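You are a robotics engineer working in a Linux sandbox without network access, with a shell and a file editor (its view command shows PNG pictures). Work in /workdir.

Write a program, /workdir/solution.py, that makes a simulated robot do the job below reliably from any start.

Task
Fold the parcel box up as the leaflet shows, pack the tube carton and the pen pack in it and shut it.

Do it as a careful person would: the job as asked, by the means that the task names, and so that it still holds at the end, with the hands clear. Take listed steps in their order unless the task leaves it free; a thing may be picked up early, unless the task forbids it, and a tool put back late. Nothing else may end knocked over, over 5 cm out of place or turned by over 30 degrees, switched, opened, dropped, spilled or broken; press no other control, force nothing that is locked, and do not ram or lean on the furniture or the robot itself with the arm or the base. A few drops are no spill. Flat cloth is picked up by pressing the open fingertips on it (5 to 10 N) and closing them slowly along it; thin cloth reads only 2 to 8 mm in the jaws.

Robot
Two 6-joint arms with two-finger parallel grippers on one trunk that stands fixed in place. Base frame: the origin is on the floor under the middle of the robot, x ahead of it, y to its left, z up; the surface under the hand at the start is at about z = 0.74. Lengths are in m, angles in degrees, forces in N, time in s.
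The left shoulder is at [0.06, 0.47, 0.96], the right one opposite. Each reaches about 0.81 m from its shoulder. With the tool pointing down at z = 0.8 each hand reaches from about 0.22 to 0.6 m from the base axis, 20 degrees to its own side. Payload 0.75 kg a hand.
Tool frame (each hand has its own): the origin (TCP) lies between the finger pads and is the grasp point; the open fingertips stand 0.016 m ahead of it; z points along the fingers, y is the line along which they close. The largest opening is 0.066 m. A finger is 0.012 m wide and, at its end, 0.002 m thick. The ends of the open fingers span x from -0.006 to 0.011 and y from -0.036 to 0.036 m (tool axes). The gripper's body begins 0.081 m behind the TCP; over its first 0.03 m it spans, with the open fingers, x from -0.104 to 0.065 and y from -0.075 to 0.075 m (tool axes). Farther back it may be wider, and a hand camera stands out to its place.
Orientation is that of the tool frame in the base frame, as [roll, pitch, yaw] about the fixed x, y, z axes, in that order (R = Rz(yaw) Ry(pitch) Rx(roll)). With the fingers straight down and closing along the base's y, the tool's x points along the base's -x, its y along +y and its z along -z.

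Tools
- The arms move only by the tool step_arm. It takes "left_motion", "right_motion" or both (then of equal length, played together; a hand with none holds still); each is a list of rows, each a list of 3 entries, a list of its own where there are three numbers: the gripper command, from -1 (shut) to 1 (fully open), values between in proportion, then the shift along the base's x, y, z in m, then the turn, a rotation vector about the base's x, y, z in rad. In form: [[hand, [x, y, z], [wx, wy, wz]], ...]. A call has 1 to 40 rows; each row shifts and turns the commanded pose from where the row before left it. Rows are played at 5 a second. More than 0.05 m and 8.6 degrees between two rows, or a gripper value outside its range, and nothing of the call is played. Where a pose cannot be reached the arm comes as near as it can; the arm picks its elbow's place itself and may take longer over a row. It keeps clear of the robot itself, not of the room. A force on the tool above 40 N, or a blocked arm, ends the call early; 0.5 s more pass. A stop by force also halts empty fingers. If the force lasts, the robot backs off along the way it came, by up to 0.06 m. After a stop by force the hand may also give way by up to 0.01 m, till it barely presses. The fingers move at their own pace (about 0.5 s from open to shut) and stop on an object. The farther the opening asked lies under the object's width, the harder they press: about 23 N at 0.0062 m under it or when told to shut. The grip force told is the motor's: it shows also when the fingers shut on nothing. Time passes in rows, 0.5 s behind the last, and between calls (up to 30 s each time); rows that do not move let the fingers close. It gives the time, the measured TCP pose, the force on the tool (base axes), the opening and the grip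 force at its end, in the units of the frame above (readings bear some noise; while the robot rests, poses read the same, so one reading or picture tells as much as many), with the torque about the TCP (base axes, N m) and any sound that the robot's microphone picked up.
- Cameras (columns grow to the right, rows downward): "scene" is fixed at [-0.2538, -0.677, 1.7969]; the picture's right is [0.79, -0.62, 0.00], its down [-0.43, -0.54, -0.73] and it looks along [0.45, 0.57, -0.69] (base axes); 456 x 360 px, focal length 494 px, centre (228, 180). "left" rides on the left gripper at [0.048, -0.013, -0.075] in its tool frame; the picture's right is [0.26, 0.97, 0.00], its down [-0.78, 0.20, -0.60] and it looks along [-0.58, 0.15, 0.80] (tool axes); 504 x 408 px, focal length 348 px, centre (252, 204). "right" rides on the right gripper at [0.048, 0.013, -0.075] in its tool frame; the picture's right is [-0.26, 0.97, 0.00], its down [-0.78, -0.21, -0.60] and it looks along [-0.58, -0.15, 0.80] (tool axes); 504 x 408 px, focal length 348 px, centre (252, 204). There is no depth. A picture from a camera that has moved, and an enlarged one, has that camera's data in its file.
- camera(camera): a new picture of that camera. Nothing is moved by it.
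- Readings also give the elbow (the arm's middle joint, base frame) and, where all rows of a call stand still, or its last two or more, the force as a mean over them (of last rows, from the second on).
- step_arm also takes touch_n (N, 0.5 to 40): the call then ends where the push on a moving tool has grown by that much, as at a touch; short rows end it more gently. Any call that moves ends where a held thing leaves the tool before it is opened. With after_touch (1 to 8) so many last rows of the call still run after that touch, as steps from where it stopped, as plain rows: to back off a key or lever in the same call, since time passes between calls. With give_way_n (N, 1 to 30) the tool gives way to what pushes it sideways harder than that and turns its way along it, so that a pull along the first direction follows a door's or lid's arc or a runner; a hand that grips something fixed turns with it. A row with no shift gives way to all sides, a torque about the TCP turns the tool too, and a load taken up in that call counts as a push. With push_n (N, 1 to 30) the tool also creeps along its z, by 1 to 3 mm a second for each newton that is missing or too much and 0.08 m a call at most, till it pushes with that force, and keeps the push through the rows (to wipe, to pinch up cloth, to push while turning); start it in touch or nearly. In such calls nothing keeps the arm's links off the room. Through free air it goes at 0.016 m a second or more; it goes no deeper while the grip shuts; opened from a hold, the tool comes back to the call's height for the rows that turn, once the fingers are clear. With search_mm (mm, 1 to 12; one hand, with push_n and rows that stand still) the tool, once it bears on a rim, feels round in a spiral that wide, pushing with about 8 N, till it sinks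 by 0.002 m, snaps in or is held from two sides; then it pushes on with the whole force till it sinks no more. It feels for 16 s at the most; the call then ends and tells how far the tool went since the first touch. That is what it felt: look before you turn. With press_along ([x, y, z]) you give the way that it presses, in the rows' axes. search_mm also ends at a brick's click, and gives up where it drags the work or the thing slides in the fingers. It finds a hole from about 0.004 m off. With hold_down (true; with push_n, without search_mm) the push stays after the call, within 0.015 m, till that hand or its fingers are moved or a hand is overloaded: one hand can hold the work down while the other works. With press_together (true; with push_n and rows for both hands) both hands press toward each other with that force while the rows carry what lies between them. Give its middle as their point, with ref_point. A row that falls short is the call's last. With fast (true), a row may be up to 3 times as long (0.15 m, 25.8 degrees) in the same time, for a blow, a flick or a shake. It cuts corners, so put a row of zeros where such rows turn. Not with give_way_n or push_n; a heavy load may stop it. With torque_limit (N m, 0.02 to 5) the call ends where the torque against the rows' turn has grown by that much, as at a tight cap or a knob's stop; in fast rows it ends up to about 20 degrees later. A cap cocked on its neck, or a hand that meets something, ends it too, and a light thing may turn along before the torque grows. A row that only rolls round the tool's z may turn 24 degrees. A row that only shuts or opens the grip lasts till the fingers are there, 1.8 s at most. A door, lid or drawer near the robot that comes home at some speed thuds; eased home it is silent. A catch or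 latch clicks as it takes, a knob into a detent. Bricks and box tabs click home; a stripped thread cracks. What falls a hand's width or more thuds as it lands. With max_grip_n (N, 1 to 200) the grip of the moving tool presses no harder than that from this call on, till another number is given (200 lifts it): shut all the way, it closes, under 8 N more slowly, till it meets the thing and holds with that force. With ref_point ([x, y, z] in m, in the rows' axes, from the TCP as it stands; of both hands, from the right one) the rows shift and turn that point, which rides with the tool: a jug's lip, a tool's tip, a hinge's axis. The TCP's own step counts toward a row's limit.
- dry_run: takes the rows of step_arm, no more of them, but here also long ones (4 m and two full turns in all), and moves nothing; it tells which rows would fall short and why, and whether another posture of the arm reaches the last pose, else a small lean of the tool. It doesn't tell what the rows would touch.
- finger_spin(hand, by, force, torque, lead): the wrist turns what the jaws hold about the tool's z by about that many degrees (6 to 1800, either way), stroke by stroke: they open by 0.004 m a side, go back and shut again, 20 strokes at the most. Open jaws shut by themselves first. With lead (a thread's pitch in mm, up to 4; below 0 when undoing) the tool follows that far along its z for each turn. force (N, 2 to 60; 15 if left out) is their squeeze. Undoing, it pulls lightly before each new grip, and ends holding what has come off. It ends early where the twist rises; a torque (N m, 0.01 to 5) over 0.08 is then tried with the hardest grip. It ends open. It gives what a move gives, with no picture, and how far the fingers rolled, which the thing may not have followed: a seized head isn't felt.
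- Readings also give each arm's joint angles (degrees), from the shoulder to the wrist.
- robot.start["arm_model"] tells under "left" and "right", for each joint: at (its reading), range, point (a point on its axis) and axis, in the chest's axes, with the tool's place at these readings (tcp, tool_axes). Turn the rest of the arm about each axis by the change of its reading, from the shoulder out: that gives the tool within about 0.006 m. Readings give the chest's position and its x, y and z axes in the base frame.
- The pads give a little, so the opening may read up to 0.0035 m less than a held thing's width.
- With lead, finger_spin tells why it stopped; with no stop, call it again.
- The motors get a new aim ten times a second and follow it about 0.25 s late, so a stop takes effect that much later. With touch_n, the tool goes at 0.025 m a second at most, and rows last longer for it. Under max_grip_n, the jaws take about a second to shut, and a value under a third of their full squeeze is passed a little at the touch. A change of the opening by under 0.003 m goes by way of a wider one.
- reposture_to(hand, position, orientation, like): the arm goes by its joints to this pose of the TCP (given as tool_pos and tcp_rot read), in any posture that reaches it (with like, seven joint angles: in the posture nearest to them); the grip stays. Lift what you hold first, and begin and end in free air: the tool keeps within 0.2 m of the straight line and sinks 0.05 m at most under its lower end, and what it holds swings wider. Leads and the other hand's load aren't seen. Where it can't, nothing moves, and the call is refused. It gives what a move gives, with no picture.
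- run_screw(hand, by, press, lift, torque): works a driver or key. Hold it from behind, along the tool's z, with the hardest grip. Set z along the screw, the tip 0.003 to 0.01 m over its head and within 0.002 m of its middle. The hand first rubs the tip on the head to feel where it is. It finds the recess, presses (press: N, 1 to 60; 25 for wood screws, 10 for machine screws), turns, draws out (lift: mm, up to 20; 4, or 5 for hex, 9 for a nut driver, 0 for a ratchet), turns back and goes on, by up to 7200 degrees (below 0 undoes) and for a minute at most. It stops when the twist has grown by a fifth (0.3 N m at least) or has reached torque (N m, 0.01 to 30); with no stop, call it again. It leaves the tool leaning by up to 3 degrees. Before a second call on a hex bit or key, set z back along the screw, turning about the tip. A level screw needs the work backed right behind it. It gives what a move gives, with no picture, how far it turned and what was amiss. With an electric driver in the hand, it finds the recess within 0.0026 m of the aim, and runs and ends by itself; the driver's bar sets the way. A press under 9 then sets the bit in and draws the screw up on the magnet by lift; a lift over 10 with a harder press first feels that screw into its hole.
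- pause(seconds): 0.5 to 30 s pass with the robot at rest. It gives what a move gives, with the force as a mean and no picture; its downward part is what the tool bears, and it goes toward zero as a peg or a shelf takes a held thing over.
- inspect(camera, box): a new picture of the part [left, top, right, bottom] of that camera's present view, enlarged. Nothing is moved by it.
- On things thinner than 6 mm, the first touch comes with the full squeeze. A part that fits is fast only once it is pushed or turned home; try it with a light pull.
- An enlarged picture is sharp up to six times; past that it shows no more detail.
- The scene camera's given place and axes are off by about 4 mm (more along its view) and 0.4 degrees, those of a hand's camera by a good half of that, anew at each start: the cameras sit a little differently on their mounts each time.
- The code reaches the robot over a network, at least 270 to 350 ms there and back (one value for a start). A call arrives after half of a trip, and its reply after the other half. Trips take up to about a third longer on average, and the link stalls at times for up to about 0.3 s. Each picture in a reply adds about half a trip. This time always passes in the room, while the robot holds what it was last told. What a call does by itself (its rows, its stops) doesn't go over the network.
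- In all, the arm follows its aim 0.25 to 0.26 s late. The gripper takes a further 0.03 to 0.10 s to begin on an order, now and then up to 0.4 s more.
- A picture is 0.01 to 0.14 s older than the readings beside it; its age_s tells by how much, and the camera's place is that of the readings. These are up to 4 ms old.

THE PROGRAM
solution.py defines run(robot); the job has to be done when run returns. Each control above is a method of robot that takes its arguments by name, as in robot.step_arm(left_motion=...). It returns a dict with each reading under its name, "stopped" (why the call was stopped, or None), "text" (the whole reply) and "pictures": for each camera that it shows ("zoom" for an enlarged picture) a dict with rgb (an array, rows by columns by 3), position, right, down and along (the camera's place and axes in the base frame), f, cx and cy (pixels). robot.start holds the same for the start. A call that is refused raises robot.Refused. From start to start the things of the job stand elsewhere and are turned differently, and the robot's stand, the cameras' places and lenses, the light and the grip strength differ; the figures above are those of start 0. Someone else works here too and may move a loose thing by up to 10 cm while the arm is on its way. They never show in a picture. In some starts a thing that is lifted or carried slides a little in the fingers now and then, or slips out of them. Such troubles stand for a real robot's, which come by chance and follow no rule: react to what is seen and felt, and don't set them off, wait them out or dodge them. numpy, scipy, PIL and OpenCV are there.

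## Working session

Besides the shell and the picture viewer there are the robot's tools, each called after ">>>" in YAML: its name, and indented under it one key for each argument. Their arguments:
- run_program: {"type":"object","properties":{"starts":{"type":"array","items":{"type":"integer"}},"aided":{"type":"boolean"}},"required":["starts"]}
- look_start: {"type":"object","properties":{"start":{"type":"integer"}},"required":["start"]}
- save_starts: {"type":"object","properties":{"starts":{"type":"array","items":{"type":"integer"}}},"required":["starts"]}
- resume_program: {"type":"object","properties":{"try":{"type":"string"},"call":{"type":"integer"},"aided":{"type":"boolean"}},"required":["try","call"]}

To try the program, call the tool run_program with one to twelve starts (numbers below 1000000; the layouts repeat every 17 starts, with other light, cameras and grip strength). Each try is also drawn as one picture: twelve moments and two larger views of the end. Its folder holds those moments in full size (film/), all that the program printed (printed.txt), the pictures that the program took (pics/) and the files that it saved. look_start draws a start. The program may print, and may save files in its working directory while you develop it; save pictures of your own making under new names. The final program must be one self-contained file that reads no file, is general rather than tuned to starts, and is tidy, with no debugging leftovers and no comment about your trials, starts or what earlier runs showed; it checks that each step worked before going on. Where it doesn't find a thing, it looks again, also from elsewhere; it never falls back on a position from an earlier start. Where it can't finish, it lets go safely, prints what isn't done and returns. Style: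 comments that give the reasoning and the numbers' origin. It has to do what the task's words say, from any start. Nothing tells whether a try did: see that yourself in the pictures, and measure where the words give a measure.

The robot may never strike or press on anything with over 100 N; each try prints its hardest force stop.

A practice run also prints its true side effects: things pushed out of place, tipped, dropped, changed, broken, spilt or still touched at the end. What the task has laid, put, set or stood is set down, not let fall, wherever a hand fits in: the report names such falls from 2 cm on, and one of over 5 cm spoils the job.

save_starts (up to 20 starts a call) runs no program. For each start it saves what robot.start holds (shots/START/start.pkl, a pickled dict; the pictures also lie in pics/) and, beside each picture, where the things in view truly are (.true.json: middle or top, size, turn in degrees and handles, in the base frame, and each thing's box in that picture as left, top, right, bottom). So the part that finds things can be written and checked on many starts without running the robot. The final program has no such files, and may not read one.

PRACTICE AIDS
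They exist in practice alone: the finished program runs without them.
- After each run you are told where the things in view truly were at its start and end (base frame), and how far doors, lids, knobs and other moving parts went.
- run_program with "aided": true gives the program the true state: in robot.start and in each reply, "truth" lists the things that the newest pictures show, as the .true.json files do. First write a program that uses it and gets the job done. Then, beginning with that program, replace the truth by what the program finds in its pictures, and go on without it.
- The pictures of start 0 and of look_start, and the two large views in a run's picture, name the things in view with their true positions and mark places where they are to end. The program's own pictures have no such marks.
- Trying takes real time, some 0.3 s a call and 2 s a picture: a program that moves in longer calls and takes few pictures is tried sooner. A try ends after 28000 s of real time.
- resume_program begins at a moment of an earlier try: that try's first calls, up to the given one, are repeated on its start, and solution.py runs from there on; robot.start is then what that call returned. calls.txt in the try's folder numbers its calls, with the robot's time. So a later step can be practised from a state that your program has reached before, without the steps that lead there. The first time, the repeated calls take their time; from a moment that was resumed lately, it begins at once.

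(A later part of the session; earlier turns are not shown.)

View /workdir/m_before.png

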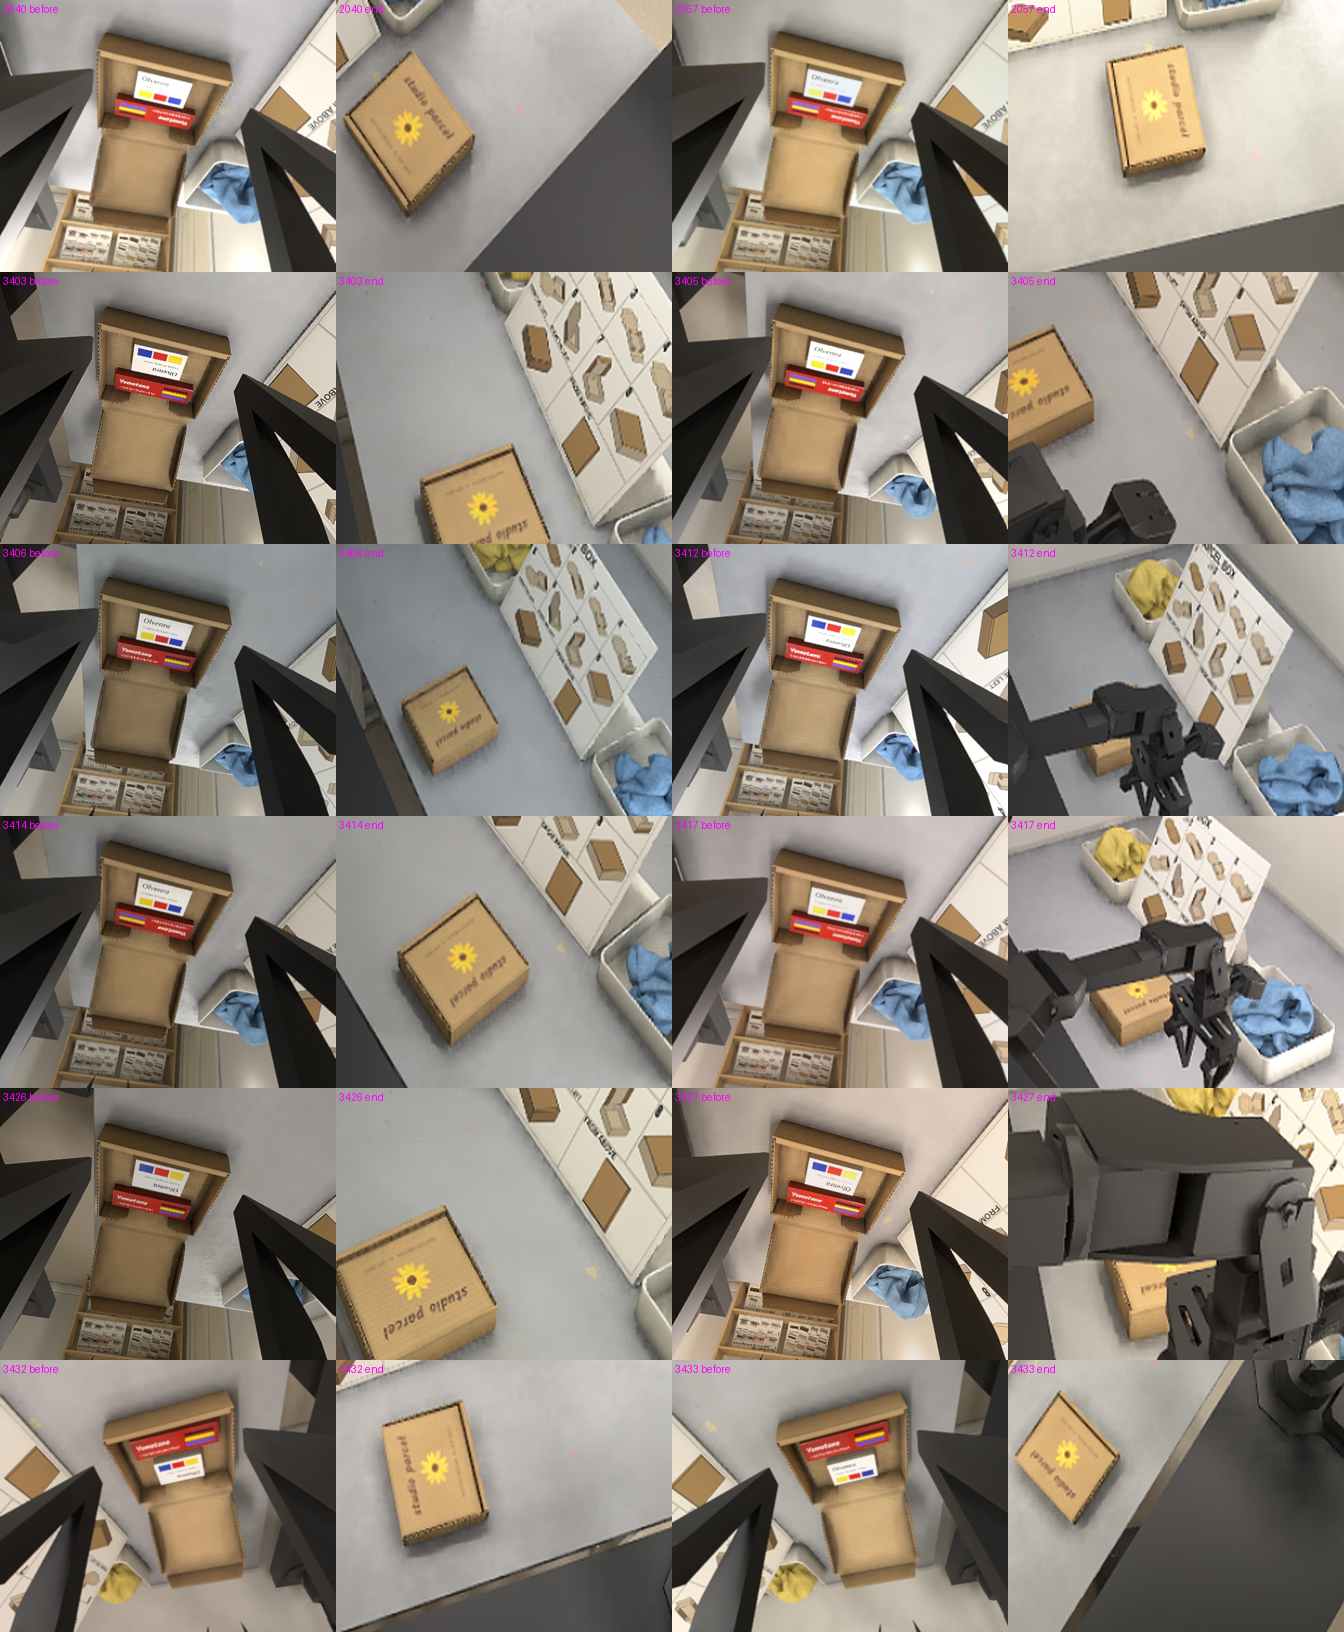

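View /workdir/m_end.png

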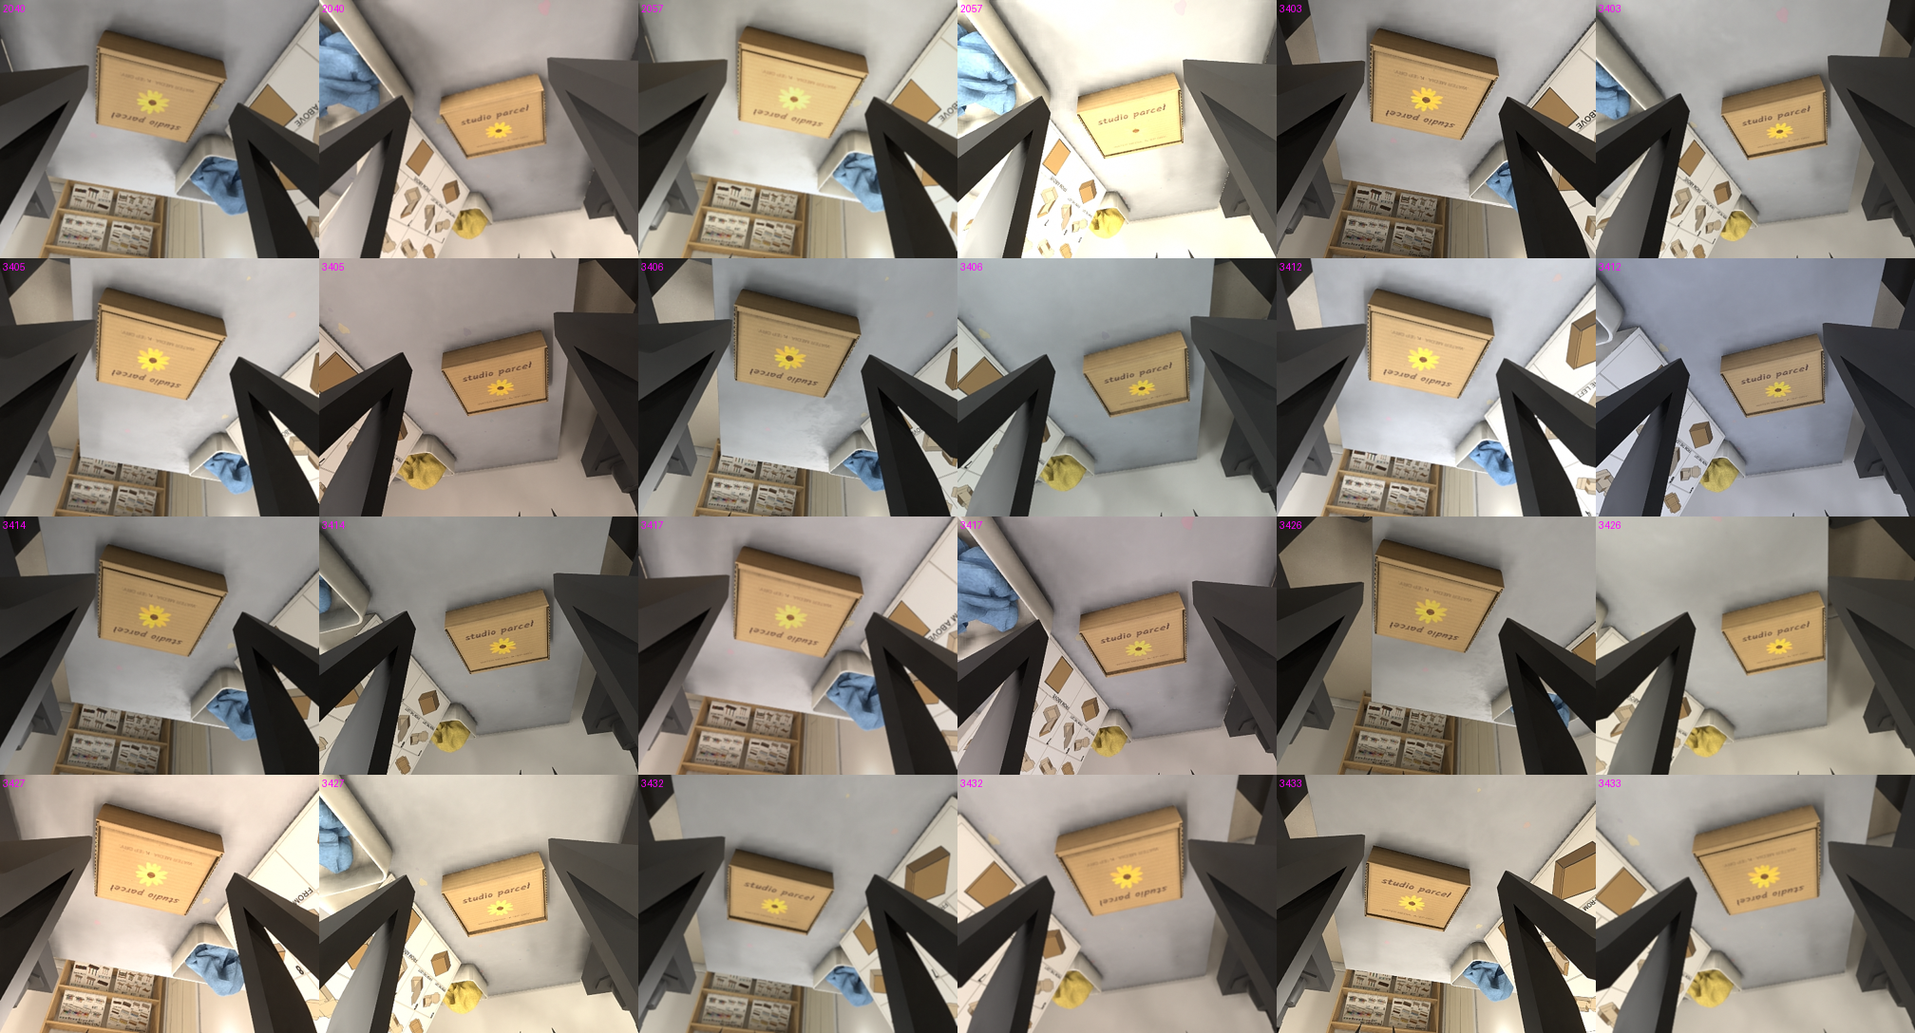

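```bash
cd /workdir && cmp solution.py final_v80.py && echo identical && python3 -m py_compile solution.py && echo compiles && wc -l solution.py && grep -nE "open\(|np\.load|imread|imwrite|pickle|truth" solution.py | head
```

```text
identical
compiles
1925 solution.py
```

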